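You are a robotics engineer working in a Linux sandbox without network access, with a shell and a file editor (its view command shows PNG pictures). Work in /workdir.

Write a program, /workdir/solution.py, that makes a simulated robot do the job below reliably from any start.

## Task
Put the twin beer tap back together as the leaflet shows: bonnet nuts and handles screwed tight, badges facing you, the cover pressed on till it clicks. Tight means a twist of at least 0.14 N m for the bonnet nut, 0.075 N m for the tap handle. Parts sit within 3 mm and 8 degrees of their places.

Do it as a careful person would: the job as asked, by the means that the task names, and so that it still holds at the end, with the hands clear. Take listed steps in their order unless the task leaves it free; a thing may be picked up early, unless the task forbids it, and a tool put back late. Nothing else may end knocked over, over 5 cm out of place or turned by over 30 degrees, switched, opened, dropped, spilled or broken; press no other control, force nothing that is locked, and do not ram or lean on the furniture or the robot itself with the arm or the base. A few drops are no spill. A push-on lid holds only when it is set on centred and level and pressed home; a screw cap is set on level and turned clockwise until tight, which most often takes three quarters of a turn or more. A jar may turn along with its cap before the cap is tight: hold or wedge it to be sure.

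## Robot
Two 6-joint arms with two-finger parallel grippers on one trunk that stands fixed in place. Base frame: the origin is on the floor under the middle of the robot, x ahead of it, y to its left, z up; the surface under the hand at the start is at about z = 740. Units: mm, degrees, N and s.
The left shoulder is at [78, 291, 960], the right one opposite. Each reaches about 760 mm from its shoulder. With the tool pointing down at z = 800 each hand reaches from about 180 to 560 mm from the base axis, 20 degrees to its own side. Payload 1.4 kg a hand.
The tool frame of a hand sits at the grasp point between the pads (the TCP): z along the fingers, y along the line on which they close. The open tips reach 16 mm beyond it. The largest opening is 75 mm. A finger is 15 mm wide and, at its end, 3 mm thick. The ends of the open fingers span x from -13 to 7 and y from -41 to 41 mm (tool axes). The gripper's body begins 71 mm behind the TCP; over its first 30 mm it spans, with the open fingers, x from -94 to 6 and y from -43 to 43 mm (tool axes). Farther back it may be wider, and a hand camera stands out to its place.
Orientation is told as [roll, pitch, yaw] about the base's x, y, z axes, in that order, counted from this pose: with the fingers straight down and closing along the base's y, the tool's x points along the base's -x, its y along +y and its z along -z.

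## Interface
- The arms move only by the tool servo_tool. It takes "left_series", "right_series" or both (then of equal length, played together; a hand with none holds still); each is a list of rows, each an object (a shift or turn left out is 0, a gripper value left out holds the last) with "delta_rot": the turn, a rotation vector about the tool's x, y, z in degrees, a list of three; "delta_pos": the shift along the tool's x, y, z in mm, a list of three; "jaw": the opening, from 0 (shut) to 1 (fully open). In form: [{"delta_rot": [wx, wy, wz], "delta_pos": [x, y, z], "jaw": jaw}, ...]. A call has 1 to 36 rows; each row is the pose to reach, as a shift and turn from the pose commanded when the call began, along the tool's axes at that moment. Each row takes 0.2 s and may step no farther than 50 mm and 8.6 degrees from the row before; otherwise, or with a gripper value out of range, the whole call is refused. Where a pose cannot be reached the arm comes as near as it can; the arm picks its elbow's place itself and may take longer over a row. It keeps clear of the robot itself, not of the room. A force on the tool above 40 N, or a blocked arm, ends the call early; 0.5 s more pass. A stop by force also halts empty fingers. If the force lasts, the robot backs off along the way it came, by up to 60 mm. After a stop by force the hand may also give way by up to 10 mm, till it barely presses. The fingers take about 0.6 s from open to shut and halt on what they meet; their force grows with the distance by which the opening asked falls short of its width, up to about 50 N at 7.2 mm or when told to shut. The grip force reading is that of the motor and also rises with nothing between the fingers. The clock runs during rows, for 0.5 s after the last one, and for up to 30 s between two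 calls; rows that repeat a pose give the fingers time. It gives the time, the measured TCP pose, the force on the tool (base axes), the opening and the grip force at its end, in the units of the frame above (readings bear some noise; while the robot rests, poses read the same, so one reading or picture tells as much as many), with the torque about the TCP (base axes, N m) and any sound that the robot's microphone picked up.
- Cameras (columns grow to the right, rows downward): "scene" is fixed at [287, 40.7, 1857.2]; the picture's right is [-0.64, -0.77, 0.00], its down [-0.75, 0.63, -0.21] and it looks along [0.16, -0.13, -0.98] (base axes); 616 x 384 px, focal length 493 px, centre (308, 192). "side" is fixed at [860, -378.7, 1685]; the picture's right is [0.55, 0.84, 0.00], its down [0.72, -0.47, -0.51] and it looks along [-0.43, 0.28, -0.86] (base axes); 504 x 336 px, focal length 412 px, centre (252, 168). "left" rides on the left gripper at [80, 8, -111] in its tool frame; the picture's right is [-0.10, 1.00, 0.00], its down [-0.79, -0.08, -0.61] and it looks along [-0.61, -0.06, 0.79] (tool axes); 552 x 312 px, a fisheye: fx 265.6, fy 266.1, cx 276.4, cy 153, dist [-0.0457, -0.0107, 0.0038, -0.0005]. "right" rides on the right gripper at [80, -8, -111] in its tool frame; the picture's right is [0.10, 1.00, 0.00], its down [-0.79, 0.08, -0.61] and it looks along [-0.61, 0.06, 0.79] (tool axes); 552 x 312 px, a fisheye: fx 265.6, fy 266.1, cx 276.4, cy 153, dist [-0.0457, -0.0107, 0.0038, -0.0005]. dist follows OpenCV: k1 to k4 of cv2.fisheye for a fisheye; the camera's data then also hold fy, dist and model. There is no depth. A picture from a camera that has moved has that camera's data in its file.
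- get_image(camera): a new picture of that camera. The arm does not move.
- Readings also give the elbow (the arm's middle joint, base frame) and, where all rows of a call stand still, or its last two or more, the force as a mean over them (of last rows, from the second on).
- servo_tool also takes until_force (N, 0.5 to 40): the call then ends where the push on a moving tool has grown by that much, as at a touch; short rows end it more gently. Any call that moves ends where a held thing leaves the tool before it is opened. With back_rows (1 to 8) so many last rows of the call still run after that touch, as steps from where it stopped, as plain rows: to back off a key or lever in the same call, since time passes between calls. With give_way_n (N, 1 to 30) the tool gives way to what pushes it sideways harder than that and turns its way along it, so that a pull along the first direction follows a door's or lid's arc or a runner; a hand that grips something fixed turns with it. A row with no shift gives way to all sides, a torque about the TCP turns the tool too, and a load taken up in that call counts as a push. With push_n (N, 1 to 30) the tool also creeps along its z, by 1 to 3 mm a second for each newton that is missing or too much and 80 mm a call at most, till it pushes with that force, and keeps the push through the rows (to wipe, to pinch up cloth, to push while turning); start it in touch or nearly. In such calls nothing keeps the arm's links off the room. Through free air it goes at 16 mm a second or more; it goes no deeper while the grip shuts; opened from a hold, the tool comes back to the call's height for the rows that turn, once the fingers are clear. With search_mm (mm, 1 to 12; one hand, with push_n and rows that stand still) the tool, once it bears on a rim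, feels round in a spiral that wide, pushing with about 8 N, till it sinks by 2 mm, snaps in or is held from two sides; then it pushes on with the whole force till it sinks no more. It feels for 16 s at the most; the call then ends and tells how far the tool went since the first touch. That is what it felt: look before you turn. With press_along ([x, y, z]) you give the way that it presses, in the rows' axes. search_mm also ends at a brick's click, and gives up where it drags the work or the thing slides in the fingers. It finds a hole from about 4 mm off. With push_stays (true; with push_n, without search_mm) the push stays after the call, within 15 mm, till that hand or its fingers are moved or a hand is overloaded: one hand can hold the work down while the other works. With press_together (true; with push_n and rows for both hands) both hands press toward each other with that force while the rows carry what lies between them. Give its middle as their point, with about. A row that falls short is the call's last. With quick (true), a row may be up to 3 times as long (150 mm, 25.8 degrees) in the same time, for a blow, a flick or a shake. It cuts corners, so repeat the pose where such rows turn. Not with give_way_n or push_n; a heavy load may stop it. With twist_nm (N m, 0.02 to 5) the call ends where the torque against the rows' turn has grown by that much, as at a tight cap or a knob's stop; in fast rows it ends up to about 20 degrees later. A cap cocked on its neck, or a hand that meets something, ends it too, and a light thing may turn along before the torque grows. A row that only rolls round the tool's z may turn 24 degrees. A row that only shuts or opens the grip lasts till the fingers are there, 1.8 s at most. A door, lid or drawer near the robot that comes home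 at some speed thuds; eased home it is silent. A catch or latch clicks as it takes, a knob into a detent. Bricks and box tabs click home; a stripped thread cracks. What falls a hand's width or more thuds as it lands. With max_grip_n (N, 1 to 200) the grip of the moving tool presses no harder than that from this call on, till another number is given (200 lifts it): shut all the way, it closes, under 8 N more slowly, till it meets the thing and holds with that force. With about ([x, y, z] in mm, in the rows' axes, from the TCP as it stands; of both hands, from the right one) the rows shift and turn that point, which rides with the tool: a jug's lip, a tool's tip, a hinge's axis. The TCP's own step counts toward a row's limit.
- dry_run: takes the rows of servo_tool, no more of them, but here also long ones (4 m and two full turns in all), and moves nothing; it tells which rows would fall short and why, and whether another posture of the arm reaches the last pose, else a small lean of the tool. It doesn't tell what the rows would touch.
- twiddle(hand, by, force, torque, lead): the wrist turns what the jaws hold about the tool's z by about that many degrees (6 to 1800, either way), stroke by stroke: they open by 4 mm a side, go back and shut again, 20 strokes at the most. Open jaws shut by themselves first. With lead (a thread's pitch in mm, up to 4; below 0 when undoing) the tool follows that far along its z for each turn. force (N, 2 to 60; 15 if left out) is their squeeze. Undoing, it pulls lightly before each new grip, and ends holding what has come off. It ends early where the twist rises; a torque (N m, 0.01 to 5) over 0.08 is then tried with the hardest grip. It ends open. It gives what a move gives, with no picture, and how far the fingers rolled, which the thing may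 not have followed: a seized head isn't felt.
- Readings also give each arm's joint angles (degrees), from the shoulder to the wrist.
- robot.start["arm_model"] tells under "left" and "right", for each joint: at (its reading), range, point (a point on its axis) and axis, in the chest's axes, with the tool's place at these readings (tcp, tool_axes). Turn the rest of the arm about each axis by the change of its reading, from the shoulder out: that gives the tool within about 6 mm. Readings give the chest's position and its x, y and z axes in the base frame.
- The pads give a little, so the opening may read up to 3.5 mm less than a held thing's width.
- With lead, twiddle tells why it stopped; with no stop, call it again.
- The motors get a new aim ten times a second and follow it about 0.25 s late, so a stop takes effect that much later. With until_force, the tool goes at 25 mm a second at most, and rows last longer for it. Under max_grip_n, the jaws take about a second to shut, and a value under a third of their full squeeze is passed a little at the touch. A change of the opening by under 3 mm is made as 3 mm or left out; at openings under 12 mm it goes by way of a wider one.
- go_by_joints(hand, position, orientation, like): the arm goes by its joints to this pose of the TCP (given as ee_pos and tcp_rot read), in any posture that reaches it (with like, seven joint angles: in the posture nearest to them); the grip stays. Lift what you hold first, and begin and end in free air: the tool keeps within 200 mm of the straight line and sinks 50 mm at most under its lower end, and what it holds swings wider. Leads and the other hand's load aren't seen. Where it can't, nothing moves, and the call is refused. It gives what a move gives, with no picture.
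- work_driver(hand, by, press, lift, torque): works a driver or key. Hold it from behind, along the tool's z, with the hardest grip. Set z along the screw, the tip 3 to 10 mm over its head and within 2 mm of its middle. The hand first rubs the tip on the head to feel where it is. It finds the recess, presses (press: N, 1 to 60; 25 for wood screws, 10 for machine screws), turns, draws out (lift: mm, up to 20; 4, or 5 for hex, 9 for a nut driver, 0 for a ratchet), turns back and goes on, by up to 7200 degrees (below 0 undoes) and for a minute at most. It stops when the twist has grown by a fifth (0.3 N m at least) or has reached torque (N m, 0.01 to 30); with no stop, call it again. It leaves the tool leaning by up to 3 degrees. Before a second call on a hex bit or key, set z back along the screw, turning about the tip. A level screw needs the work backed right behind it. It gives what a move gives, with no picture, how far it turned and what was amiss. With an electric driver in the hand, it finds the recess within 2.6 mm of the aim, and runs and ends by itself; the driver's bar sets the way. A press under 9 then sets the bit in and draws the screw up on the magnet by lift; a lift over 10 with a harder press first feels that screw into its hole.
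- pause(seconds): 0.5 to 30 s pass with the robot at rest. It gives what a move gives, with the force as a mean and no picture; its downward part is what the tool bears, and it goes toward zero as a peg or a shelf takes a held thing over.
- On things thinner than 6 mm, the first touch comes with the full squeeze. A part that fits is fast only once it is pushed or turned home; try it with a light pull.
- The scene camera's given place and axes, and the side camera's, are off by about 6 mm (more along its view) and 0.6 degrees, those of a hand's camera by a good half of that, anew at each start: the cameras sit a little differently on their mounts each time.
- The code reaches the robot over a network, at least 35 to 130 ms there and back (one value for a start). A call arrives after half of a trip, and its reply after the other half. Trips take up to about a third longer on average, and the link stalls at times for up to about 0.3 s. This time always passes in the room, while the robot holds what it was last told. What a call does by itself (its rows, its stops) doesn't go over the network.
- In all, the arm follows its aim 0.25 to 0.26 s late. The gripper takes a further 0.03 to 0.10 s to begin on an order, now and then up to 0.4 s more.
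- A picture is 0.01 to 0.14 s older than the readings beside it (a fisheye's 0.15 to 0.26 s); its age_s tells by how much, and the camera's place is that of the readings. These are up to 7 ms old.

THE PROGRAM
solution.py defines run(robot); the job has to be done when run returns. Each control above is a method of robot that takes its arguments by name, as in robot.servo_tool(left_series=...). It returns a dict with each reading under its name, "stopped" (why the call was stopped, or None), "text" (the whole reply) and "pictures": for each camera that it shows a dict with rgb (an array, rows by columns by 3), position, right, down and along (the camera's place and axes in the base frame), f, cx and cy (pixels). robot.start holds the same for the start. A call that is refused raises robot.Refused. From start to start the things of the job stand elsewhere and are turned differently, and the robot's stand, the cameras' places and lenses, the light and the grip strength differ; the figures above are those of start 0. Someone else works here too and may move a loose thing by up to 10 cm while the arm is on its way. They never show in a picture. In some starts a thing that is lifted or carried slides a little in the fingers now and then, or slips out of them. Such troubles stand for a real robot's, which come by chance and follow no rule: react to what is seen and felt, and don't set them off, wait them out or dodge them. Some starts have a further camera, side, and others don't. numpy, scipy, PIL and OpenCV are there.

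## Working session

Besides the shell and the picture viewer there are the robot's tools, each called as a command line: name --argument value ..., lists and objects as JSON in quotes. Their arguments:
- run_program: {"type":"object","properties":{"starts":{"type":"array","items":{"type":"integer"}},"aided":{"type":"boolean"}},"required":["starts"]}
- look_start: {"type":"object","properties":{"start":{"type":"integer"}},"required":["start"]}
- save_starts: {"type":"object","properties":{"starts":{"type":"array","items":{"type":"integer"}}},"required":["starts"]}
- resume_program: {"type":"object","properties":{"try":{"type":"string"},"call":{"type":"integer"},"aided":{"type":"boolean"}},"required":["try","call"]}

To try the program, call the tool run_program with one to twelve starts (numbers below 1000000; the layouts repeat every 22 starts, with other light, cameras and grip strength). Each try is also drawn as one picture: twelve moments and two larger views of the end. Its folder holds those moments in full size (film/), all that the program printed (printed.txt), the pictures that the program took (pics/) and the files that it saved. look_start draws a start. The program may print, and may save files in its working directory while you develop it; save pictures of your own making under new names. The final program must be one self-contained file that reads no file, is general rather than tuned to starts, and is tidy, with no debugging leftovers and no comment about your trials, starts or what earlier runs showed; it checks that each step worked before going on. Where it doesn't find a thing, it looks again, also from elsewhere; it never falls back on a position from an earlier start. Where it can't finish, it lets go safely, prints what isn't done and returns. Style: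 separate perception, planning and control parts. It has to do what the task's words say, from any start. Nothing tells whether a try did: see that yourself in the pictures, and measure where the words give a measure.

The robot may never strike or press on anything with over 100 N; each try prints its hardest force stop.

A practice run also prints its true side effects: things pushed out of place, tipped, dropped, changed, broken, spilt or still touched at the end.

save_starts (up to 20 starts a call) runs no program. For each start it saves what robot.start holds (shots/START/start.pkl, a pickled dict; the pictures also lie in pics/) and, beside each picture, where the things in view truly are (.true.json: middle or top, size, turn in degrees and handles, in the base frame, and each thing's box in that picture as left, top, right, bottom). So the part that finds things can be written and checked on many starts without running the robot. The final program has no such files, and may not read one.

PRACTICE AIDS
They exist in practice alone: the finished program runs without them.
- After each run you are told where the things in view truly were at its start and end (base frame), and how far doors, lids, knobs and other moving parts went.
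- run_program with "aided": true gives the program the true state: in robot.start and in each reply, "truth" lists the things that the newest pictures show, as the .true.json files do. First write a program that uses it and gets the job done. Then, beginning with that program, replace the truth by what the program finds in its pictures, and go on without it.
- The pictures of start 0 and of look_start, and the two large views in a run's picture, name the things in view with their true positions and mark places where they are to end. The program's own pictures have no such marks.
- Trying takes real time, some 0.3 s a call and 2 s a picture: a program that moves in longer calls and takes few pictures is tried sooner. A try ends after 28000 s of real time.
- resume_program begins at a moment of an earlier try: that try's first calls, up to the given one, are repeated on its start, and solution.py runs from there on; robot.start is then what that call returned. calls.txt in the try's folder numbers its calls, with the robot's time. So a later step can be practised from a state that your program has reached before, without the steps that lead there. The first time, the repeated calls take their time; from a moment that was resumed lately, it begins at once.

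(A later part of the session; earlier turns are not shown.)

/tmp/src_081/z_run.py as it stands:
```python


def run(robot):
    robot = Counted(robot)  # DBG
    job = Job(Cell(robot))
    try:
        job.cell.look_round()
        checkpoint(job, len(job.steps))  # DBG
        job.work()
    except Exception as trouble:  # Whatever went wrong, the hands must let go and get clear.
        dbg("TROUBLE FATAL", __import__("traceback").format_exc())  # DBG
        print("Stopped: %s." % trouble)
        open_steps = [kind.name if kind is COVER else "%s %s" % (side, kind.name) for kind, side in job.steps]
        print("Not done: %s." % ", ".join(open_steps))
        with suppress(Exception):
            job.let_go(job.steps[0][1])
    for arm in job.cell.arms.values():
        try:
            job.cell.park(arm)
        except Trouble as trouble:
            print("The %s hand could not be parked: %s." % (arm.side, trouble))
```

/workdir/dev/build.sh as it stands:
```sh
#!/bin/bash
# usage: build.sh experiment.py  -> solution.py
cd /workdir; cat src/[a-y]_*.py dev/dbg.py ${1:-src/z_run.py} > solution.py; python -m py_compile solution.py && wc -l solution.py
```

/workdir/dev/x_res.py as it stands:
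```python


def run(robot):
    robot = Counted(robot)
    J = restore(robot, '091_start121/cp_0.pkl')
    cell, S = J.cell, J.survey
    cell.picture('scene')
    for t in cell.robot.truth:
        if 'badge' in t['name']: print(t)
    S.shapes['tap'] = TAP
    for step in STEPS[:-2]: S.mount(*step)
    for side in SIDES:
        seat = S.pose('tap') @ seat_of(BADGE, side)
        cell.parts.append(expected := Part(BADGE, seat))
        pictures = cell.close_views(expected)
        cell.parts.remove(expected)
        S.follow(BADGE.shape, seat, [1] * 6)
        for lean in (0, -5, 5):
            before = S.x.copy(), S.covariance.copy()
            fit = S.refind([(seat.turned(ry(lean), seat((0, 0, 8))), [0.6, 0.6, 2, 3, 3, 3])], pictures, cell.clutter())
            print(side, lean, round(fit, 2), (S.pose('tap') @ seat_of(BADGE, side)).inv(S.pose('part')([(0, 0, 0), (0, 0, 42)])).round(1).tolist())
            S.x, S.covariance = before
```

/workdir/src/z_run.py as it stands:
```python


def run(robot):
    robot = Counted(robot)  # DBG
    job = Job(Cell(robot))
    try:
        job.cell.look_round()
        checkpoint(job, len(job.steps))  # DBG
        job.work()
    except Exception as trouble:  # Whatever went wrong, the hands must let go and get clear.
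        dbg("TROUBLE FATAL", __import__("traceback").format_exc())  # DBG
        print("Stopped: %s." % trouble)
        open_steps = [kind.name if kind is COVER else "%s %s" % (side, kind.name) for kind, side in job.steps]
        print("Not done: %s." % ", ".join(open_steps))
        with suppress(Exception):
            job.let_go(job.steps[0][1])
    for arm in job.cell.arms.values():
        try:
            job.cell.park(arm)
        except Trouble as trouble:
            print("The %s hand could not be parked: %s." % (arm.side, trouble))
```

```bash
cd /workdir; cat src/n_grasps.py | grep -v '# DBG$'
```

```text
# ----------------------------------------------------------------------------
# Planning: grasps
# ----------------------------------------------------------------------------

TIP_PINCH, DEEP_PINCH = np.array([1.5, 0.0, 11.8]), np.array([-1.0, 0.0, 8.0])
SHUT_TIPS = np.array([(x, y, FINGER_TIP) for x in (-4, 6) for y in (-3.3, 3.3)])


class Grasp:
    """The tool's pose in a part's frame, the width that the fingers meet, and how much worse than the best it is.

    The part's points `centred` come to lie midway between the fingers as they close.
    """

    def __init__(self, height, R, width, cost=0.0, pinch=TIP_PINCH, centred=((0, 0, -10), (0, 0, 10))):
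        self.pose, self.width, self.cost = Pose((0, 0, height), R) @ Pose(-pinch), width, cost
        self.centred = np.array(centred) + UP * height


def grasps_of(kind, step=10):
    leans = np.arange(-130.0, 131, step)
    if kind is HANDLE:
        return [Grasp(height, leaning(0, lean), width, cost)
                for height, width, cost in ((11, 17, 0.0), (32, 18, 0.6), (50, 20.5, 0.9)) for lean in leans if abs(lean) > 45]
    if kind is LEVER:
        return [Grasp(52, leaning(spin, lean), 8, lean / 60, DEEP_PINCH)
                for spin in range(0, 180, 10) for lean in range(0, 71, 10)]
    if kind is BADGE:
        rims = [Grasp(42, rx(roll) @ leaning(0, lean), 50, abs(roll) / 90 + abs(lean) / 90, DEEP_PINCH, (4 * EX, -4 * EX))
                for roll in range(-60, 61, 10) for lean in range(-10, 91, 10)]
        faces = [Grasp(42, rx(roll) @ leaning(spin, 0), 8, 0.6 + abs(roll) / 120, DEEP_PINCH, (9 * EY, -9 * EY, 9 * UP))
                 for roll in range(-90, 91, 10) for spin in (90, -90)]
        return rims + faces
    height, pinch = {COVER: 9.3, SEAT_RING: 11, FRICTION_RING: 8.3, NUT: 21}[kind], DEEP_PINCH if kind is NUT else TIP_PINCH
    return [Grasp(height, leaning(0, lean), 2 * kind.radius, abs(lean) / 60, pinch) for lean in leans]


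def spare_grasps_of(kind):
    """More grasps, good enough to move a part to a better spot: closer together, and also by its two ends."""
    if kind is HANDLE:
        return [Grasp(height, leaning(0, lean), 2 * kind.radius_at(height), abs(height - 50) / 60)
                for height in range(10, 80, 8) for lean in range(-145, 146, 5) if abs(lean) > 30]
    ends = [Grasp(kind.height / 2, rx(turn) @ TOOL_DOWN, kind.height, 0.0, TIP_PINCH + 0.4 * kind.radius * UP, 10 * circle(3))
            for turn in (90, -90)]
    return ends + grasps_of(kind, 5)


def symmetries_of(kind, flips, step):
    """The changes of a part's pose that leave it as it is."""
    spins = [Pose(R=rz(spin)) for spin in range(0, 360, 360 if kind is BADGE else 180 if kind is LEVER else step)]
    return spins + [Pose((0, 0, kind.height), rx(180)) @ spin for spin in spins if kind.either_way and flips]


GRASPS = {kind: grasps_of(kind) for kind in LOOSE_KINDS + (LEVER, BADGE)}
HAND_CORNERS = np.array([(86, 0, -119), (-85, 45, -80), (-85, -45, -80), (0, 50, -75), (0, -50, -75), (-CRANK, 0, -HAND)])


def line_through(legs):
    """Some offsets along a way, closer together at its start."""
    shares = (0, 0.15, 0.35, 0.6, 1) if len(legs) == 1 else (0.5, 1)
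    return [start + share * (end - start) for start, end in zip([0 * UP] + legs, legs) for share in shares]


class WaysOut:
    """The ways, each a list of offsets, on which a part can leave its place: straight up, or sideways first."""

    SHIFTS = np.concatenate([circle(12) * length for length in (20, 45, 80)])

    def __init__(self, part, room, rise, lying):
        self.part, self.room, self.rise, self.lying, self.known = part, room, rise, lying, {}

    def gap(self, offset):
        return self.room.solids.distance(self.part.surface + offset).min()

    def free(self, legs):
        key = np.round(legs).tobytes()
            need = min(self.gap(3 * UP), 2.0) - 0.5
            lifted = (offset for offset in line_through(legs) if offset[2] > 3)
            self.known[key] = self.gap(legs[-1]) > 5 and all(self.gap(offset) > need for offset in lifted)

    def toward(self, back, access):
        """Some ways with their costs, the best first. The last resort is the way by which the fingers came."""
        if not self.lying or self.free([self.rise * UP]):
            yield [self.rise * UP], 0.0
        if self.lying:
            if self.free([access]):
                yield [access], 0.5
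            shifts = self.SHIFTS[np.argsort(np.linalg.norm(self.SHIFTS, axis=1) / 40 - 3 * unit(self.SHIFTS) @ back)]
            ways = ([lift * UP, shift + (lift + 0.1 * norm(shift)) * UP, shift + self.rise * UP]
                    for shift in shifts for lift in (4, 12))
            yield from ((legs, 1.0) for legs in itertools.islice(filter(self.free, ways), 5))
            yield [access], 6.0


class Hold:
    """A hand at a part: the tool's pose, its way in with open fingers, its way out with the part, and how awkward it all is."""

    def __init__(self, side, grasp, tool, access, opening, legs, cost):
        self.side, self.grasp, self.tool, self.access, self.opening = side, grasp, tool, access, opening
        self.legs, self.rise, self.cost = legs, legs[-1][2], cost


class Reach:
    """Rates the poses of one hand in a room."""

    def __init__(self, survey, side, room):
        self.survey, self.side, self.room, self.palm = survey, side, room, palm_balls(side)

    def arm_gap(self, tool, joints):
        """The room round the arm and the palm, with the other arm parked."""
        balls = np.concatenate([placed(self.palm, tool), link_balls(joints, self.side)[1]])
        return min(self.room.gap(balls), arms_gaps(balls, parked_balls(opposite(self.side))).min())

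    def posture(self, tool):
        """How awkward the arm is with the tool like this, leaving the fingers aside; infinite if it cannot be."""
        joints = self.survey.joints_for(self.side, tool)
        margin = self.survey.joint_room(self.side, joints)
        if margin < 4:
            return np.inf
        gap = self.arm_gap(tool, joints)
        if gap < 6:
            return np.inf
        setbacks = sum(side == self.side and norm(tool.p - other.p) < 30 and (tool.R * other.R).sum() > 2.93
                       for side, other in self.room.setbacks)
        return 5 / margin + 6 / gap + ((joints[4] - 90) / 70) ** 2 + (joints[5] / 130) ** 2 + 0.7 * setbacks ** 2

    def finger_gap(self, tool, opening):
        return self.room.gap(placed(finger_balls(opening), tool))

    def along(self, tool, legs, opening):
        """How awkward the arm gets when the tool goes by these offsets; infinite if something is in the way."""
        line = [tool.shifted(offset) for offset in line_through(legs)]
        if any(self.finger_gap(pose, opening + 2) < min(0.8 + norm(pose.p - tool.p) / 10, 5) for pose in line):
            return np.inf
        return max(self.posture(line[-1]), self.posture(line[-2]))

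    def blind(self, grasp, tool, offset):
        """Whether something stands between the hand's camera, this far from the grasp, and the foot of the part."""
        eye, foot = tool((80, 8 * sign_of(self.side), -111)) + offset, (tool @ grasp.pose.inv).p
        return self.room.solids.hide([foot + 45 * unit(eye - foot)], eye, shrink=-9.0)[0]

    def way_in(self, grasp, tool, length, slanting):
        """The offset from which open fingers come to a grasp without brushing the part, their opening, and the cost."""
        ways = [UP] + [unit(lift * UP - tool.axis) for lift in (0.4, 0.0) if slanting and tool.axis[2] < -0.2]
        for extra, way in zip((0.0, 0.5, 0.8), ways):
            sidelong = way @ tool.R[:, 1] if grasp.width else 0.0
            access = length * unit(way - sidelong * tool.R[:, 1] - abs(sidelong) * tool.axis)
            for opening, price in ((grasp.width + 14, 0.0), (grasp.width + 6, 1.0)) if grasp.width else ((0, 0.0),):
                cost = self.along(tool, [access], opening)
                if cost < np.inf:
                    return access, opening, cost, extra + price + 2 * self.blind(grasp, tool, 0.35 * access)
        return None

    def hold(self, grasp, tool, ways, tilt=0.0):
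        """The best Hold with this grasp, with room to tilt the part by so much; None if there is none."""
        cost = self.posture(tool)
        if tilt:
            cost = max(cost, self.posture(tool.shifted(10 * UP).turned(rotation(-1.3 * tilt * tool.R[:, 1]))))
        way_in = cost < np.inf and self.way_in(grasp, tool, ways.rise, ways.lying)
        if not way_in:
            return None
        access, opening, cost_in, extra = way_in
        for legs, price in ways.toward(-tool.axis, access) if grasp.width else [([access], 0.0)]:
            cost_out = cost_in if norm(legs[0] - access) < 2 else self.along(tool, legs, grasp.width)
            if cost_out < np.inf:
                return Hold(self.side, grasp, tool, access, opening, legs, max(cost, cost_in, cost_out) + extra + price)
        return None

    def holds(self, part, grasps, rise, lying, tilt=0.0, step=10):
        """For each of the grasps that works on this part, lying or to be placed, the best Hold."""
        frames, found = [part.pose @ symmetry for symmetry in symmetries_of(part.kind, lying, step)], {}
        places, turns = np.array([frame.p for frame in frames]), np.array([frame.R for frame in frames])
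        ways = WaysOut(part, self.room, rise, lying and not part.guided)
        for grasp in grasps:
            corners = places[:, None] + grasp.pose(HAND_CORNERS) @ turns.transpose(0, 2, 1)
            wrist = np.linalg.norm(corners[:, -1] - shoulder(self.side), axis=1)
            likely = np.flatnonzero((corners[..., 2].min(1) > TABLE + 22) & (wrist < 605))
            rated = sorted((self.posture(frames[k] @ grasp.pose), k) for k in likely)
            options = (self.hold(grasp, frames[k] @ grasp.pose, ways, tilt) for cost, k in rated if cost < np.inf)
            options = list(itertools.islice(filter(None, options), 4))
            if options:
                found[grasp] = min(options, key=cost_of)
        return found

    def leeway(self, tool):
        """By how much the arm, with its fingers shut, keeps within all its limits; negative if it does not."""
        joints = self.survey.joints_for(self.side, tool)
        return min(self.arm_gap(tool, joints) - 6, 2 * (self.survey.joint_room(self.side, joints) - 4),
                   2 * (self.finger_gap(tool, 2) - 1))

    def touches(self, part):
        """Holds with the shut fingertips on top of a part, the best ones first."""
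        kind, random = part.kind, np.random.default_rng(len(self.room.setbacks))
        top = 1 / max(abs(part.pose.axis[2]) / (kind.height / 2), norm(part.pose.axis[:2]) / kind.radius_at(kind.height / 2))

        flat = 0.4 * kind.radius * (abs(part.pose.axis[2]) > 0.95)

        def grasp_with(turn, lean, roll, x, y):
            R = leaning(heading(part.middle - shoulder(self.side)) + turn, lean) @ rz(roll)
            lowness, spot = np.exp(-SHUT_TIPS @ R[2] / 1.5), np.r_[flat * np.sin(np.radians([x, y])), top]
            return Grasp(kind.height / 2, part.pose.R.T @ R, 0, pinch=lowness @ SHUT_TIPS / lowness.sum() - spot @ R)

        tries, rated = random.uniform([-90, -10, -160, -90, -90], [90, 75, 160, 90, 90], (1500, 5)), []
        for spread in (12, 8, 5, 3, 2, 0):
            rated += [(self.leeway(part.pose @ grasp_with(*angles).pose), angles) for angles in tries]
            rated.sort(key=first, reverse=True)
            tries = np.repeat([angles for _, angles in rated[:30]], 10, 0) + random.normal(0, spread, (300, 5)) * [1, 1, 1, 4, 4]
        grasps, ways = [grasp_with(*angles) for leeway, angles in rated[::4] if leeway > 0], WaysOut(part, self.room, 45, True)
        holds = list(filter(None, (self.hold(grasp, part.pose @ grasp.pose, ways) for grasp in grasps)))
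        for hold in holds:
            hold.cost += 8 / max(self.finger_gap(hold.tool.shifted(-2 * UP), 2), 0.5)
        return sorted(holds, key=cost_of)

    def rake(self, touch, part, way):
        """Like this touch, but with the fingertips behind a part that is to go this way; None if there is no room."""
        behind = (touch.tool(SHUT_TIPS) @ way).max() - (part.surface @ way).min() + 1
        grasp = copy(touch.grasp)
        grasp.pose = part.pose.inv @ touch.tool.shifted(-behind * way)
        hold = self.hold(grasp, part.pose @ grasp.pose, WaysOut(part, self.room, 45, True))
        return hold if hold and self.finger_gap(hold.tool.shifted(-5 * UP), 2) > 0.5 else None

    def drag_end(self, pick, end):
        """The Hold at the end of a drag, during which the tool may swing a little to spare the arm; None if there is none."""
        level = end.pose @ pick.grasp.pose
        pivot = unit(cross(pick.tool.axis, level.p - pick.tool.p))
        for turn in (0, 7, 14):
            tool = level.turned(rotation(turn * pivot), level(SHUT_TIPS.mean(0)))
            line = (pick.tool.toward(tool, share) for share in (1, 0.75, 0.5, 0.25))
            if all(self.posture(pose) < np.inf and self.finger_gap(pose, 2) > 0.8 for pose in line):
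                return self.hold(pick.grasp, tool, WaysOut(end, self.room, 45, True))
        return None

    def from_above(self, place, pinch, width, sweep):
        """The cost and pose of the best tool that has its point `pinch` at a place and can turn to and fro about it."""
        options = [(np.inf, None)]
        for lean, turn in itertools.product(range(0, 61, 5), range(-60, 61, 15)):
            tool = Pose(place, leaning(heading(place - shoulder(self.side)) + turn, lean)) @ Pose(-pinch)
            poses = [tool.turned(rz(a), place) for a in np.linspace(sweep / 2, -sweep / 2, 5 if sweep else 1)]
            cost = lean / 40
            for pose in poses + [poses[0].shifted(45 * UP)]:
                if cost < min(options, key=first)[0]:
                    cost = max(cost, lean / 40 + self.posture(pose)) if self.finger_gap(pose, width) > 0.8 else np.inf
            options.append((cost, tool))
        return min(options, key=first)


# ----------------------------------------------------------------------------
# Planning: routes of a part
# ----------------------------------------------------------------------------

class Route:
    """One move of a part, from one Hold to another. It is to "fit", to "rest" on the table, or to "drag" there."""

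    def __init__(self, cost=np.inf, pick=None, place=None, purpose="fit"):
        self.cost, self.pick, self.place, self.purpose = cost, pick, place, purpose


def cost_of(option):
    return option.cost


def cheapest(routes):
    return min(routes, key=cost_of, default=Route())


def pairs(picks, places, purpose):
    """The routes with those grasps that work at both ends."""
    return [Route(pick.cost + places[grasp].cost + grasp.cost * (purpose == "fit"), pick, places[grasp], purpose)
            for grasp, pick in picks.items() if grasp in places]


class Routes:
    """The ways to bring one part to its seat."""

    EASY, DEAD_END = 3.0, 12.0

    def __init__(self, survey, sides, room, part, side):
        self.survey, self.room, self.part, self.kind = survey, room, part, part.kind
        self.reaches = [Reach(survey, hand, room) for hand in sides]
        seat = Part(part.kind, survey.pose("tap") @ seat_of(part.kind, side))
        rise = ENTRY_HEIGHTS[part.kind] - SEAT_HEIGHTS[part.kind]
        self.lift = max(45, rise + 15) if part.guided else 45
        self.fitting = [reach.holds(seat, GRASPS[part.kind], rise + 15, False, ENTRY_TILTS.get(part.kind, 0.0))
                        for reach in self.reaches]

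    def best(self, may_rest):
        """The part's next move: to its seat if that is easy, else to a spot from which it is easier."""
        direct = self.to_seat(self.part)
        if self.kind not in LOOSE_KINDS or direct.cost < (self.EASY if may_rest else np.inf):
            return direct
        route = self.to_table(GRASPS[self.kind], direct.cost - 1) if direct.cost < np.inf else self.aside()
        return route if route.cost < np.inf else direct

    def aside(self):
        """The best route, by whatever means, to a better spot on the table."""
        route = self.to_table(GRASPS[self.kind], np.inf)
        if route.cost == np.inf:
            route = self.to_table(spare_grasps_of(self.kind), np.inf, step=5)
        return route if route.cost < np.inf else self.by_dragging()

    def to_seat(self, part):
        return cheapest(route for reach, places in zip(self.reaches, self.fitting)
                        for route in pairs(reach.holds(part, places, self.lift, True), places, "fit"))

    def to_table(self, grasps, limit, step=10):
        """The best route to a free spot, and an attitude, from which the way to the seat costs less than `limit`."""
        routes = []
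        for reach in self.reaches:
            picks = reach.holds(self.part, grasps, self.lift, True, step=step).values()
            picks = {pick.grasp: pick for pick in sorted(picks, key=lambda pick: pick.cost + pick.grasp.cost * (step < 10))[:30]}
            for rank, spot in enumerate(free_spots(self.survey, self.room, self.kind, reach.side, 3) if picks else ()):
                for rest in rest_choices(self.part, spot):
                    route = cheapest(pairs(picks, reach.holds(rest, picks, 35, False), "rest"))
                    routes.append((route.cost + 0.3 * rank, route, rest))
        best = Route()
        for cost, route, rest in sorted(routes, key=first):
            if cost + 0.8 < best.cost:
                onward = min(self.to_seat(rest).cost, self.DEAD_END)
                route.cost = cost + 1.5 * onward if onward < limit else np.inf
                best = cheapest([best, route])
        return best

    def after_drag(self, shift):
        """The part after it was dragged by this much, and the cost of that; infinite if it would run into something."""
        part, solids = self.part, self.room.solids
        surface = part.surface + 1.5 * UP
        least = min(0.0, solids.distance(surface).min() - 0.5)
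        blocked = [min(solids.distance(surface + share * shift + aside).min() for share in np.linspace(0.2, 1, 8)) < least
                   for aside in np.outer([0, -4, 4], cross(UP, unit(shift)))]
        floor = self.survey.ground(np.array([part.middle, part.middle + shift]))
        end = Part(self.kind, part.pose.shifted(shift + (floor[1] - floor[0]) * UP))
        if blocked[0]:
            return end, np.inf
        holds = [hold for reach in self.reaches for hold in reach.holds(end, GRASPS[self.kind], 45, True).values()]
        distance = min(norm(end.middle - shoulder(reach.side)) for reach in self.reaches)
        tried = sum(hand is None and norm(pose.p - end.pose.p) < 25 for hand, pose in self.room.setbacks)
        grasping = min((hold.cost for hold in holds), default=self.DEAD_END + distance / 50)
        return end, grasping + norm(shift) / 100 + 1.5 * any(blocked) + tried

    def by_dragging(self):
        """The best route on which the fingertips drag the part to where it can be grasped, or else toward the hand.

        They slip off a short part that lies on its side, so such a one is rather raked along from behind.
        """
        part, lying = self.part, 45 < self.part.tilt < 135
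        short = lying and self.kind is not HANDLE
        routes, touches = [], [reach.touches(part)[:80] for reach in self.reaches]
        for shift in np.concatenate([circle(count) * length for count, length in ((12, 25), (12, 45), (24, 75), (12, 110))]):
            end, cost = self.after_drag(shift)
            rolling = lying * norm(cross(unit(shift), part.pose.axis))
            for reach, on_top in zip(self.reaches, touches) if cost < np.inf else ():
                rakes = filter(None, (reach.rake(touch, part, unit(shift)) for touch in on_top if short))
                for picks, slipping in ((rakes, 0.5 * rolling), (on_top, 2 * rolling + 3 * short)):
                    drags = ((pick, place) for pick in picks for place in [reach.drag_end(pick, end)] if place)
                    routes += [Route(max(pick.cost, place.cost) + cost + slipping, pick, place, "drag")
                               for pick, place in itertools.islice(drags, 1)]
        return cheapest(routes)


def free_spots(survey, room, kind, hand, count=4):
    """Points on the bare table, with room round them, where this hand works at ease."""
    points = survey.bare[survey.bare[:, 0] > 265]
    gaps = room.solids.distance(points + 3 * UP) - kind.height / 2
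    offsets = points[:, :2] - shoulder(hand)[:2]
    costs = np.abs(np.linalg.norm(offsets, axis=1) - 370) / 100 + np.abs(points[:, 1]) / 600 + 60 / np.maximum(gaps, 1)
    costs[gaps < 25] = np.inf
    spots = []
    while len(spots) < count and costs.min(initial=np.inf) < np.inf:
        spots.append(points[np.argmin(costs)])
        costs[np.linalg.norm(points - spots[-1], axis=1) < 70] = np.inf
    return spots


def rest_choices(part, spot):
    """The part standing at a spot, lying there in any direction, or, if it is so now, upside down."""
    kind = part.kind
    lying = [Part(kind, Pose(spot + kind.radius * UP - R[:, 2] * kind.height / 2, R)) for R in frames_along(circle(12))]
    standing = Part(kind, Pose(spot))
    return [standing] * (kind is not HANDLE) + lying * (kind is not COVER) + [standing.flipped()] * (part.tilt > 135)
```

```bash
cd /workdir; (sed -n 131,234p src/q_cell.py; cat src/t_job.py src/z_run.py) | grep -v '# DBG$'
```

```text
    def sights(self, pictures):
        hulls = [hull for part in self.parts if part.guided and part.match > 0 for hull in part.hulls()]
        return [Sight(picture, self.survey, hulls) for picture in pictures]

    def take_stock(self, pictures, kinds):
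        """Adds the likely places of parts of these kinds to the list. One that overlaps another kind's is trusted less."""
        for found in find_parts(self.sights(pictures), self.survey, kinds):
            overlapping = [part for part in self.parts if overlap(part, found)]
            known = [part for part in overlapping if part.kind is found.kind]
            found.match -= 0.12 * any(part.match > found.match - 0.1 for part in overlapping if part not in known)
            if all(0 < part.match < found.match for part in known):
                self.parts = [part for part in self.parts if part not in known] + [found]

    def close_views(self, part):
        """Pictures of a part from two sides, and from other ones if a look at that place has shown nothing before."""
        again = sum(norm(part.middle - place) < 25 for place in self.doubtful)
        others = [other for other in self.parts if other.match > 0.7 and not overlap(other, part)]
        blockers, pictures = self.survey.solids() + [solid for other in others for solid in other.solids()], []
        for turn in (-20, 25):
            wish = np.add((turn, 20, 220), VIEW_CHANGES[again % len(VIEW_CHANGES)])
            pictures += self.view(part.middle, wish, blockers=blockers, earlier=pictures)
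        for picture in pictures:
            picture.fits = self.survey.improve(picture, self.survey.known, self.clutter())
        return pictures

    def inspect(self, guess, least=0.62):
        """Looks closely at a guess; gives the part as it truly lies, or None, and the pictures."""
        pictures = self.close_views(guess)
        guess.match = 0.0
        if not pictures:
            return None, pictures
        sights = self.sights(pictures)
        part = measure_part(guess.kind, guess.middle, sights, self.survey)
        if part.match < least:
            self.doubtful.append(guess.middle)
            return None, pictures
        if part.kind is SEAT_RING:  # The steel end of a handle looks much like one.
            rival = guess_poses(HANDLE, sights, self.survey, part.middle, 30)[0]
            if rival.match > 0.6 and not any(other.kind is HANDLE and overlap(other, rival) for other in self.parts):
                self.parts.append(rival)
        for k, other in enumerate(self.parts):
            near = norm(other.middle - part.middle) < 70 + other.kind.height / 2
            if near and other.kind in LOOSE_KINDS and other.match > 0.45:
                self.parts[k] = other = measure_part(other.kind, other.middle, sights, self.survey)
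                if overlap(other, part) and other.kind is not part.kind and other.merit > part.merit + 0.03:
                    return None, pictures
        self.parts = [other for other in self.parts if other is not guess and not overlap(other, part)] + [part]
        return part, pictures

    def look_at(self, places):
        """New pictures from the fixed cameras, and from the hands' cameras turned on these places."""
        pictures = []
        for place in places:
            pair = []
            for turn in (-25, 25):
                pair += self.view(place, (turn, 10, 300), blockers=self.survey.solids(), earlier=pair)
            pictures += pair
        for arm in self.arms.values():
            self.park(arm)
        pictures += [self.picture(camera) for camera in self.fixed_cameras]
        for picture in pictures:
            self.survey.improve(picture, self.survey.known, self.clutter())
        return pictures

    def find_racked(self, kind, side):
        """The lever or the badge on the board of this side, with close pictures of it."""
        survey, part, board = self.survey, self.racked[kind, side], side + " board"
        if part not in self.parts:
            raise Hopeless("the %s has fallen" % kind.name)
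        for aside in (0, 250, 400):
            if aside:
                survey.find_board(side, self.look_at([survey.pose("tap")((-90, aside * sign_of(side), 0))]))
                self.stock_boards()
            pictures = self.close_views(part) if board in survey.known else []
            if any(picture.fits.get(board, 0) >= 0.4 for picture in pictures):
                self.stock_boards()
                return part, pictures
        raise Hopeless("the %s board could not be found" % side)

    def find(self, kind, side, wanted, lost_at=None):
        """A part for the seat on this side, of which `wanted` are still loose, with close pictures of it."""
        if kind not in LOOSE_KINDS:
            return self.find_racked(kind, side)
        tap = self.survey.pose("tap")
        rounds = [[] if lost_at is None else [lost_at * [1, 1, 0] + TABLE * UP],
                  [tap((-170, y, 0)) for y in (250, 0, -250)], [tap((60, y, 0)) for y in (300, 70, -70, -300)],
                  [tap((x, y, 0)) for x in (-280, -40) for y in (450, 150, -150, -450)]]
        for least in (0.62, 0.55):
            self.parts = [part for part in self.parts if part.match > 0 or part.guided]
            for places in rounds:
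                if places:
                    self.take_stock(self.look_at(places), [kind])
                for _ in range(5):
                    guesses = sorted((part for part in self.parts if part.kind is kind and part.match > 0.4),
                                     key=lambda part: -part.match)
                    guesses = [guess for guess in guesses[:wanted] if guess.match > guesses[0].match - 0.25]
                    if guesses:
                        part, pictures = self.inspect(min(guesses, key=lambda guess: (
                            self.mishaps_at(guess), -tap.inv(guess.middle)[1] * sign_of(side))), least)
                        if part:
                            return part, pictures
        raise Hopeless("no %s could be found" % kind.name)


# ----------------------------------------------------------------------------
# The job
# ----------------------------------------------------------------------------

STEPS = [(COVER, "left")] + [(kind, side) for kind in (SEAT_RING, LEVER, FRICTION_RING, NUT, HANDLE, BADGE) for side in SIDES]


class Job:
    """Works through the leaflet's steps."""

    SEATED_FIT = {COVER: 0.52, SEAT_RING: 0.54, LEVER: 0.44, FRICTION_RING: 0.56, NUT: 0.44, HANDLE: 0.56, BADGE: 0.56}
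    NOT_THE_NECK = 0.72  # An empty neck may fit the seat ring's model nearly this well.
    RING_HIDDEN = 0.3  # Less red than this shows at the friction ring's place once the nut is over it.

    def __init__(self, cell):
        self.cell, self.survey = cell, cell.survey
        self.steps, self.carry, self.lost_at, self.askew = list(STEPS), None, None, None

    def routes(self, part, side):
        return Routes(self.survey, [arm.side for arm in self.cell.usable], self.cell.room_to_plan(part), part, side)

    def follow(self, part, pictures, route, fussy):
        """Moves a part along its route."""
        cell = self.cell
        self.carry = carry = Carry(cell, part, route, fussy)
        if route.purpose == "drag":
            end = carry.drag(pictures)
            cell.parts.append(Part(part.kind, end, 0.7))
            cell.setbacks.append((None, end))
            self.lost_at = (part.pose.p + end.p) / 2
            return
        carry.take(pictures)
        carry.bring()
        if route.purpose == "rest":
            carry.set_down()
            carry.release()
            cell.parts.append(Part(part.kind, carry.pose))
            return
        try:
            carry.insert()
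        except Trouble:
            if carry.holding:
                raise
        carry.release()

    def make_room(self, points, wanted=None):
        """Moves a loose part that lies close to these points on to a free spot; tells whether there was one to move."""
        gaps = [(Solids(part.solids()).distance(points).min(), part) for part in self.cell.parts
                if part is not wanted and part.kind in LOOSE_KINDS and part.match > 0.55]
        for gap, guess in sorted(gaps, key=first):
            part, pictures = self.cell.inspect(guess) if gap < 22 else (None, [])
            route = self.routes(part, "left").aside() if part else Route()
            if route.cost < np.inf:
                self.follow(part, pictures, route, False)
                return True
        return False

    def move_part(self, kind, side, may_rest, fussy):
        """Moves a part on to its seat, or else prepares for that by one move; tells whether it is on its seat."""
        cell, wanted = self.cell, sum(other is kind for other, _ in self.steps)
        self.carry = None
        try:
            part, pictures = (self.askew, []) if self.askew else cell.find(kind, side, wanted, self.lost_at)
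        except Hopeless:
            if self.lost_at is not None and self.make_room(self.lost_at + 15 * circle(6)):
                return False
            raise
        self.lost_at = self.askew = None
        route = self.routes(part, side).best(may_rest)
        if (route.cost == np.inf or route.purpose == "drag" or cell.mishaps_at(part)) and self.make_room(part.surface, part):
            return False
        if route.cost == np.inf:
            cell.awkward.append(part.middle)
            cell.setbacks.append((None, part.pose))
            raise Trouble("no hand can take the %s from where it lies" % kind.name)
        self.follow(part, pictures, route, fussy)
        return route.purpose == "fit"

    def sits_askew(self, kind, side, fussy):
        pose, seat = self.survey.pose("part"), self.survey.pose("tap") @ seat_of(kind, side)
        most_tilt = 15 if kind is LEVER else 7 if kind is BADGE and fussy else 9
        return pose.p[2] - seat.p[2] > TOO_HIGH[kind] or angle(pose.axis, UP) > most_tilt

    def check_seat(self, kind, side, fussy):
        """Makes sure that the part which was let go sits on its seat, or on the start of its thread."""
        cell, survey, least = self.cell, self.survey, self.SEATED_FIT[kind]
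        fit = self.carry.look() if self.carry else 0.0
        sure = self.NOT_THE_NECK if kind is SEAT_RING else least + 0.08
        if fit < sure or kind in (NUT, BADGE) or self.sits_askew(kind, side, fussy):
            proper = (survey.pose("tap") @ seat_of(kind, side)).shifted(THREAD_LENGTH * UP * (kind in (NUT, HANDLE)))
            guesses = [(proper, [0.6, 0.6, 2, 3, 3, 3])]
            if norm((survey.pose("part").p - proper.p) * [1, 1, 0.4]) < 30:
                guesses.append((survey.pose("part"), [2, 2, 3, 6, 6, 6]))
            cell.parts.append(expected := Part(kind, guesses[-1][0]))
            try:
                pictures = cell.close_views(expected)
            finally:
                cell.parts.remove(expected)
            fit = survey.refind(guesses, pictures, cell.clutter()) if pictures else fit
            if kind is SEAT_RING and pictures and not top_is_light(survey.pose("part"), pictures):
                least = sure
            if kind is NUT and pictures:
                ring = Part(FRICTION_RING, survey.pose("tap") @ seat_of(FRICTION_RING, side))
                least = 0.0 if colour_share(ring, pictures) < self.RING_HIDDEN else np.inf
        if fit < least:
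            raise Astray("the %s is not on its place" % kind.name)
        if fit >= self.SEATED_FIT[kind] and self.sits_askew(kind, side, fussy):
            self.askew = Part(kind, survey.pose("part"), guided=True)
            cell.parts.append(self.askew)
            raise Astray("the %s sits askew" % kind.name)

    def let_go(self, side):
        """After a mishap: sets down what is still held, frees the hands, and notes where to look for the part.

        Tells whether the part may have stayed on its seat.
        """
        carry, cell, on_seat = self.carry, self.cell, False
        if carry:
            cell.setbacks.append((carry.arm.side, (carry.place if carry.taken else carry.pick).tool))
            if not carry.taken:
                cell.awkward.append(carry.part.middle)
                carry.part.match = 0.5 if carry.kind in LOOSE_KINDS else 1.0
            with suppress(Trouble):
                carry.give_up(side)
            on_seat, self.lost_at = carry.at_seat, carry.pose.p
        self.carry = None
        self.survey.hand_over(None)
        for arm in cell.arms.values():
            arm.back_off()
        return on_seat

    def fasten(self, kind, side):
        if kind is COVER:
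            Fastening(self.cell, kind, side).press()
        elif kind in (NUT, HANDLE):
            Fastening(self.cell, kind, side).screw()

    def fit(self, kind, side):
        """Does one step of the leaflet, trying again after mishaps."""
        moves, mishaps, on_seat = 0, 0, False
        while moves + mishaps < 24:
            try:
                on_seat = on_seat or self.move_part(kind, side, moves <= mishaps // 3, mishaps < 4)
                if not on_seat:
                    moves += 1
                    continue
                self.check_seat(kind, side, mishaps < 2)
                self.carry = self.lost_at = None
                self.fasten(kind, side)
                self.survey.mount(kind, side)
                self.cell.setbacks.clear()
                return
            except Trouble as trouble:
                mishaps += 1
                on_seat = (self.let_go(side) or on_seat) and not isinstance(trouble, Astray)
                if isinstance(trouble, Astray) and self.lost_at is None:
                    self.lost_at = self.survey.pose("part").p
                if isinstance(trouble, Hopeless):
                    raise
        raise Trouble("the %s could not be brought to its place" % kind.name)

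    def work(self):
        while self.steps:
            self.fit(*self.steps[0])
            del self.steps[0]


def run(robot):
    job = Job(Cell(robot))
    try:
        job.cell.look_round()
        job.work()
    except Exception as trouble:  # Whatever went wrong, the hands must let go and get clear.
        print("Stopped: %s." % trouble)
        open_steps = [kind.name if kind is COVER else "%s %s" % (side, kind.name) for kind, side in job.steps]
        print("Not done: %s." % ", ".join(open_steps))
        with suppress(Exception):
            job.let_go(job.steps[0][1])
    for arm in job.cell.arms.values():
        try:
            job.cell.park(arm)
        except Trouble as trouble:
            print("The %s hand could not be parked: %s." % (arm.side, trouble))
```

```bash
cd /workdir; cat src/r_carry.py | grep -v '# DBG$'; ls -d */104* */*/104* 2>/dev/null | head; cat dev/mkres.sh
```

```text
# ----------------------------------------------------------------------------
# Control: taking a part, carrying it and setting it in place
# ----------------------------------------------------------------------------

DRAG_PUSH = 5.0


class Carry:
    """One part on its way, from the grasp to the release. Heights are those of its foot over its place."""

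    FEELING = [(0, 0), (0, 0), (-1.2, 0), (1.2, 0), (0, 1), (0, -1), (-2.4, 0), (2.4, 0), (-1.2, -1), (1.2, 1),
               (-1.2, 1), (1.2, -1), (-3.6, 0), (3.6, 0)]
    ASTRAY = 9.0  # A part this far off its line is beside its place, and is not pushed on.

    def __init__(self, cell, part, route, fussy):
        self.cell, self.survey, self.arm = cell, cell.survey, cell.arms[route.pick.side]
        self.least_fit = 0.46 if fussy and part.kind is not LEVER else 0.4
        self.part, self.kind, self.pick, self.place = part, part.kind, route.pick, route.place
        self.drift = np.zeros(3)
        self.taken = self.at_seat = False
        self.aim_at("tap", self.place)

    def aim_at(self, base, place):
        """Makes the part's place that of this Hold, to be found by way of the thing `base`."""
        self.base, self.place = base, place
        self.target = self.survey.pose(base).inv @ place.tool @ place.grasp.pose.inv

    @property
    def pose(self):
        return self.survey.pose("part")

    @property
    def holding(self):
        return self.survey.holder is not None and self.arm.width > self.pick.grasp.width - 4.5

    def look(self, fresh=False, carried=False, unseen=0.0):
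        """Takes a picture and fits the part and the fixed things to it; gives the part's fit, or `unseen`."""
        survey, picture, clutter = self.survey, self.cell.picture(self.arm.side), self.cell.clutter(self.part)
        if not survey.holder:
            fits = survey.improve(picture, survey.known + ["part"], clutter)
        elif self.holding:
            fits = {"part": survey.check_hold(picture, fresh, carried), **survey.improve(picture, survey.known, clutter)}
        else:
            raise Trouble("the %s slipped out of the fingers" % self.kind.name)
        return fits.get("part", unseen)

    def approach(self, pictures):
        """Brings the open fingers round the part, checking on the way that it is still there."""
        arm, survey, pick, part = self.arm, self.survey, self.pick, self.part
        frame = pick.tool @ pick.grasp.pose.inv
        if part.kind in LOOSE_KINDS:
            guesses = [(frame, [3, 3, 0.4, 1, 1, 6] if part.still else [3, 3, 2, 5, 5, 5])]
        else:
            guesses = [(frame @ Pose(R=ry(lean)), [2, 2, 0.5, 2, 2, 2]) for lean in RACK_LEANS[part.kind]]
        survey.follow(part.kind.shape, *guesses[0])
        survey.refind(guesses, pictures, self.cell.clutter(part))
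        self.cell.park(self.cell.other(arm))
        arm.travel(arm.joints_for(pick.tool.shifted(pick.access)), self.cell.room(arm), pick.opening)
        for share in (1.0, 0.4):
            arm.move((self.pose @ pick.grasp.pose).shifted(share * pick.access), within=3)
            if self.look(unseen=1.0) < self.least_fit:
                raise Trouble("the %s is no longer where it was" % part.kind.name)
        tool = self.pose @ pick.grasp.pose
        arm.move(tool.shifted(0.1 * pick.access), within=1.0)
        arm.move(tool, within=1.2, step=3)
        return tool

    def drag(self, pictures):
        """Presses the shut fingertips on the part and draws it over the table; gives the place where it should be now."""
        arm, tool, tip = self.arm, self.approach(pictures), SHUT_TIPS.mean(0)
        end = self.place.tool.shifted(tool.p - self.pick.tool.p)
        way = (tool.toward(end, share) for share in (0, *np.linspace(0, 1, 30), 1))
        line = [tool, *itertools.takewhile(arm.reaches, way)]
        arm.send([arm.aim_for(pose, -DRAG_PUSH * UP, pose(tip)) for pose in line])
        arm.withdraw(line[-1], self.place.access)
        self.survey.strained(arm.side, 1)
        self.part.match, shift = 0.5, line[-1](tip) - tool(tip)
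        self.survey.jolt(np.concatenate([self.part.surface + share * shift for share in (0.5, 1)]))
        return self.pose.shifted(shift)

    def take(self, pictures):
        arm, survey, grasp, kind = self.arm, self.survey, self.pick.grasp, self.kind
        tool = self.approach(pictures)
        arm.grip(0)
        if not -3.0 < arm.width - grasp.width < 2.5:
            arm.grip(self.pick.opening)
            arm.withdraw(tool, self.pick.access)
            raise Trouble("the fingers missed the %s" % kind.name)
        self.cell.parts.remove(self.part)
        self.taken = True
        survey.hand_over(arm.side)
        survey.loosen_grip([1, 3, 1, 5, 4, 4] if kind is BADGE else [0.5, 3, 0.5, 3, 1, 3])
        survey.observe(lambda x: nudged_pose(survey.part_pose, survey.state("part", x))(grasp.centred)[:, 1],
                       [0.3] * len(grasp.centred))
        heights = np.linspace(0, kind.height, 5)
        arm.load = placed(np.array([(0, 0, z, kind.radius + 1) for z in heights]), survey.held)
        for offset in self.pick.legs:
            arm.withdraw(tool, offset)
        if self.look(fresh=True, carried=True) < self.least_fit - 0.05:
            raise Trouble("the %s lies askew in the fingers" % kind.name)

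    def tool_for(self, pose):
        """The pose of the tool that gives the held part this one, or, if the arm cannot do that, at least its foot."""
        held, planned = self.survey.held, self.place.tool.R
        wanted = swing(planned @ held.axis, pose.axis) @ planned if self.kind in LOOSE_KINDS else pose.R @ held.R.T
        for share in np.linspace(1, 0, 11):
            R = rotation(share * turn_of(wanted @ planned.T)) @ planned
            tool = Pose(pose.p - R @ held.p, R)
            if self.arm.reaches(tool):
                break
        return tool

    @property
    def seat(self):
        return self.survey.pose(self.base) @ self.target

    @property
    def height(self):
        return self.pose.p[2] - self.seat.p[2]

    def station(self, height, ahead=0.0, tilt=0.0, across=0.0):
        """The part's pose near its place; `ahead` is away from the hand's camera, and a tilt lowers the near edge."""
        onward = unit((self.place.tool.axis - self.place.tool.R[:, 0]) * [1, 1, 0])
        sideways = cross(UP, onward)
        return self.seat.shifted(height * UP + ahead * onward + across * sideways).turned(rotation(-tilt * sideways))

    def bring(self):
        self.arm.travel(self.arm.joints_for(self.tool_for(self.station(self.place.rise))), self.cell.room(self.arm))
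        self.look(carried=True)

    def hover(self, *station, within=1.2):
        """Holds the part at a station in free air, looking until the pictures agree."""
        self.drift = np.zeros(3)
        for _ in range(3):
            self.arm.move(self.tool_for(self.station(*station)))
            self.look()
            if norm((self.pose.p - self.station(*station).p) * [1, 1, 0.4]) < within:
                break

    def stroke(self, keys):
        """Runs through (rows, pose of the part, downward push) in one go, and looks where the part has got to."""
        aims = [self.arm.aim]
        for rows, pose, push in keys:
            start, goal = aims[-1], self.arm.aim_for(self.tool_for(pose.shifted(-self.drift)), -push * UP, pose.p)
            aims += [start.toward(goal, (k + 1) / rows) for k in range(rows)]
        self.arm.send(aims[1:])
        self.survey.strained(self.arm.side, 2)
        self.look()

    def drag_in(self, edge, tilt, lead, across, sway=3.0, pull=4.0):
        """Sets the part down tilted and a little too far, and drags it back, swaying, till its low edge is caught."""
        self.hover(edge + 5, lead, tilt, across, within=2.0)
        keys = [(4, self.station(edge - 3, lead, tilt, across), 0.0)]
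        for k, share in enumerate(np.minimum(np.arange(1, 9) / 6, 1)):
            keys.append((2, self.station(edge - 3 - share, lead - (lead + pull) * share, tilt, sway * (-1) ** k), 3 * share))
        for k, share in enumerate(np.linspace(1, 0, 7)):
            lean = tilt * max(0, 1.2 * share - 0.2)
            keys.append((2, self.station(edge - 4, -pull * share, lean, sway * share * (-1) ** k), 3.0))
        self.stroke(keys)

    def work_down(self, height, sway=2.0, rows=24, ahead=0.0, across=0.0):
        """Lowers the part to this height while circling, so that it finds its way past edges."""
        start, keys = self.height, []
        for k in range(1, rows + 1):
            x, y, _ = circle(6)[k % 6] * sway * min(1.0, (rows - k) / 6)
            keys.append((1, self.station(start + (height - start) * min(1.0, 1.5 * k / rows), ahead + x, 0, across + y), 0.0))
        self.stroke(keys)

    def lift_to(self, height):
        self.arm.glide(self.tool_for(self.station(height)), step=3)
        self.survey.strained(self.arm.side, 1)

    def pass_edge(self, edge, ahead, across):
        """Tries to get the part's foot past an edge at this height; tells whether it did."""
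        tilt = ENTRY_TILTS.get(self.kind)
        past = edge - (2.3 if tilt else 4.0)
        if tilt:
            self.drag_in(edge, tilt, (0.4 if self.kind is SEAT_RING else 1.5) + ahead, across)
        else:
            self.hover(edge + 3, ahead, 0, across, within=1.0)
            self.work_down(edge - 5.5, 1.5, 18, ahead, across)
        if self.height > past and (self.height < edge - 0.8 or self.kind is LEVER) and not self.fingers_on_rim(edge):
            self.work_down(max(edge - 8, -1), 1.5, 18)
        return self.fingers_on_rim(edge) or self.height < past and norm(self.aside) < self.ASTRAY

    def fingers_on_rim(self, edge):
        """Whether a seat ring is centred in its neck, though the fingertips keep it from going deeper."""
        depth = edge - self.height
        return self.kind is SEAT_RING and depth > 0.8 and norm(self.aside) < min(0.8 * depth, 1.5)

    @property
    def aside(self):
        """How far the part's foot is off the line on which it should come down."""
        return (self.pose.p - self.station(self.height).p) * [1, 1, 0]

    def lower(self, height, slack):
        """Works the part down till it is within `slack` of this height, making up for the arm's drifting off the line."""
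        for deeper, sway in ((1, 2), (4, 3), (7, 3), (7, 4)):
            self.work_down(height - deeper, sway)
            if self.height < height + slack or norm(self.aside) > self.ASTRAY:
                break
            self.drift = np.clip(self.drift + 0.8 * self.aside * (norm(self.aside) > 1.5), -6, 6)

    def insert(self):
        """Sets the part on its seat or on the start of its thread, feeling for the way ever farther from the likely one."""
        kind = self.kind
        edge, self.at_seat = ENTRY_HEIGHTS[kind] - SEAT_HEIGHTS[kind], True
        for ahead, across in self.FEELING[:8 if kind is SEAT_RING else None]:
            if kind is NUT:
                self.hover(edge - kind.height + 7, ahead, 0, across)
                self.lower(edge - kind.height - 4, 3.0)
                entered = self.height < edge - kind.height - 1
            else:
                entered = self.pass_edge(edge, ahead, across)
            if entered:
                if kind is NUT:
                    self.hover(THREAD_LENGTH + 6)
                if kind not in (COVER, SEAT_RING):
                    goal = {NUT: THREAD_LENGTH - 2, HANDLE: THREAD_LENGTH, FRICTION_RING: 2.0}.get(kind, 0.0)
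                    self.lower(goal, 3.0 if kind is NUT else 2.5)
                on_the_rim = kind is NUT and self.height > THREAD_LENGTH + 1.3 and norm(self.aside) > 3
                if self.height < (edge - 9 if kind is FRICTION_RING else TOO_HIGH[kind] + 2) and not on_the_rim:
                    return
            self.lift_to(edge + 8 - kind.height * (kind is NUT))
        raise Trouble("the %s does not go into its place" % kind.name)

    def set_down(self):
        """Lowers the part on to the table."""
        self.hover(6.0, within=2.5)
        self.arm.glide(self.tool_for(self.station(0.5)), step=3)

    def give_up(self, side):
        """Takes a part that is still held away from its place, and leaves it where it can be taken again."""
        if self.holding and norm(self.aside) < 30:
            self.arm.withdraw(self.arm.pose, UP * max(0.0, self.place.rise - self.height))
        if self.holding:
            self.at_seat = False
            if self.kind in LOOSE_KINDS:
                self.lay_down()
            else:
                self.put_back(side)
            self.release()

    def put_back(self, side):
        """Sets a lever or a badge back into the rack on the board of this side."""
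        rack, depth = self.cell.racked[self.kind, side], RACK_DEPTHS[self.kind]
        self.aim_at(side + " board", self.pick)
        self.target = min((racked(self.kind, side) @ turn for turn in symmetries_of(self.kind, False, 180)),
                          key=lambda pose: norm(pose.R - self.target.R))
        self.bring()
        for ahead, across in self.FEELING:
            if self.pass_edge(depth, ahead, across):
                self.lower(0.0, 2.5)
                break
            self.lift_to(depth + 8)
        self.cell.parts.append(rack)

    def lay_down(self):
        """Takes the part to a free spot on the table, or back, in the attitude in which it was found."""
        arm, held, room = self.arm, self.survey.held, self.cell.room(self.arm)
        reach, options = Reach(self.survey, arm.side, room), [(6.0, self.pick.tool.shifted(2 * UP))]
        for spot, turn in itertools.product(free_spots(self.survey, room, self.kind, arm.side), range(0, 360, 20)):
            R = rz(turn) @ self.pick.tool.R
            lowest = (held(np.concatenate(self.kind.shape.hulls)) @ R.T)[:, 2].min()
            tool = Pose(spot + UP * max(2 - lowest, FINGER_TIP + 3), R)
            options.append((reach.along(tool, [45 * UP], arm.width + 12) + reach.posture(tool), tool))
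        for cost, tool in sorted(options, key=first)[:8]:
            if cost < np.inf:
                with suppress(Trouble):
                    arm.travel(arm.joints_for(tool.shifted(45 * UP)), room)
                    arm.glide(tool, step=6)
                    break
            if not self.holding:
                break

    def release(self):
        """Opens the fingers and draws the hand away."""
        arm, tool = self.arm, self.arm.pose
        self.survey.hand_over(None)
        arm.grip(self.place.opening)
        arm.load = np.zeros((0, 4))
        upright_handle = self.kind is HANDLE and self.pose.axis[2] > 0.7
        arm.withdraw(tool, -50 * tool.axis if upright_handle else self.place.access)
        self.survey.strained(arm.side, 1)
        self.survey.loosen("part", [1, 1, 1.5, 3, 3, 3])
runs/104_start148
runs/104_start149
runs/104_start150
runs/104_start151
runs/104_start152
runs/104_start153
runs/104_start154
runs/104_start155
#!/bin/bash
# mkres.sh RUN_startN cp nsteps : builds an experiment that resumes at that checkpoint and does n steps
cd /workdir; cat > dev/x_res.py <<EOT


def run(robot):
    robot = Counted(robot)
    J = restore(robot, '$1/cp_$2.pkl')
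    for _ in range($3):
        dbg("STEP", J.steps[0][0].name, J.steps[0][1])
        J.fit(*J.steps[0])
        del J.steps[0]
EOT
dev/build.sh dev/x_res.py; grep "CHECKPOINT $2 " runs/$1/log.txt
```

```bash
cd /workdir; grep -n "CHECKPOINT\|TROUBLE\|rouble\|inspect\|INSPECT" runs/104_start152/log.txt | head -30; ls runs/104_start152 | head -20; cat dev/show.py | head -40; grep -n "DBG" src/q_cell.py src/t_job.py | cut -c1-200
```

```text
72:CHECKPOINT 13 call 45 real 83 cpu 19 rss 443
79:inspect cover [432.85, -42.64, 747.05] 0.06 0.78
108:TROUBLE cover left the right hand was stopped on its way
119:inspect cover [435.71, -106.26, 747.05] 0.41 0.72
150:TROUBLE cover left there is no free way for the right hand
168:inspect cover [447.51, -100.85, 747.05] 1.57 0.71
174:TROUBLE cover left there is no free way for the left hand
187:inspect cover [447.66, -101.13, 747.08] 1.46 0.7
238:inspect cover [269.4, 60.0, 747.33] 1.44 0.74
556:TROUBLE cover left the cover does not go into its place
575:inspect cover [364.01, -87.47, 747.33] 1.64 0.8
862:TROUBLE cover left the cover does not go into its place
881:inspect cover [360.83, -86.19, 747.35] 1.75 0.79
1188:TROUBLE cover left the cover does not go into its place
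1207:inspect cover [362.25, -87.39, 747.37] 1.78 0.8
1492:TROUBLE cover left the cover does not go into its place
1511:inspect cover [392.1, 465.06, 747.26] 1.92 0.78
1824:TROUBLE cover left the cover does not go into its place
1843:inspect cover [394.12, 464.89, 747.27] 1.86 0.78
2178:TROUBLE cover left the cover does not go into its place
2197:inspect cover [394.43, 465.95, 747.38] 1.92 0.78
2491:TROUBLE cover left the cover does not go into its place
2510:inspect cover [395.11, 463.81, 747.41] 1.87 0.78
2812:TROUBLE cover left the cover does not go into its place
2831:inspect cover [395.15, 465.37, 747.32] 2.0 0.77
3147:TROUBLE cover left the cover does not go into its place
3166:inspect cover [392.87, 465.38, 747.35] 1.92 0.78
3213:inspect cover [342.21, 77.58, 747.44] 1.74 0.78
3508:TROUBLE cover left the cover does not go into its place
3527:inspect cover [363.58, -87.21, 747.36] 1.73 0.79
calls.txt
cp_13.pkl
film
film.png
log.txt
pics
printed.txt
s_001.png
s_002.png
s_003.png
s_004.png
s_005.png
s_006.png
s_007.png
s_008.png
s_009.png
s_010.png
s_011.png
s_012.png
s_013.png
from lib import *
# show.py [run prefix|-] [first] [last] [cols]
a=sys.argv[1:]+['-','1','999','4'][len(sys.argv)-1:]
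f=(glob.glob('/workdir/runs/'+a[0]) or sorted(glob.glob('/workdir/runs/'+('' if a[0]=='-' else a[0])+'*')))[-1]
ims=[np.array(Image.open(n)) for n in sorted(glob.glob(f+'/s_*.png')) if (int(n[-7:-4]) in map(int,a[1].split(',')) if ',' in a[1] else int(a[1])<=int(n[-7:-4])<=int(a[2]))][-12:]
sheet(ims,min(int(a[3]),len(ims)),'/workdir/v/a.png')
src/q_cell.py:94:        dbg("mount", arm.side, survey.mounts[arm.side].p)  # DBG
src/q_cell.py:143:        dbg("stock", [(p.kind.name[:4], *p.middle.astype(int).tolist(), round(float(p.match), 2)) for p in self.parts if p.match > .55])  # DBG
src/q_cell.py:165:        dbg("inspect", part.kind.name, part.middle, part.tilt, part.match)  # DBG
src/t_job.py:27:        dbg("Route", part.kind.name[:4], route.purpose, route.cost, (route.pick.side, round(angle(route.pick.tool.axis, -UP)), round(angle(route.place.tool.axis, -UP))), self.survey.po
src/t_job.py:76:            dbg("Route", kind.name[:4], "inf", self.survey.pose("tap").inv(part.middle).round(), round(part.tilt))  # DBG
src/t_job.py:104:            pictures and (snap(pictures[-1], survey, {"part": fit}, kind), rep(self.carry or expected, cell, proper))  # DBG
src/t_job.py:106:                dbg("DARK TOP", fit)  # DBG
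src/t_job.py:110:                dbg("RED", colour_share(ring, pictures))  # DBG
src/t_job.py:161:                dbg("TROUBLE", kind.name, side, trouble)  # DBG
src/t_job.py:172:            dbg("STEP", self.steps[0][0].name, self.steps[0][1])  # DBG
src/t_job.py:175:            checkpoint(self, len(self.steps))  # DBG
```

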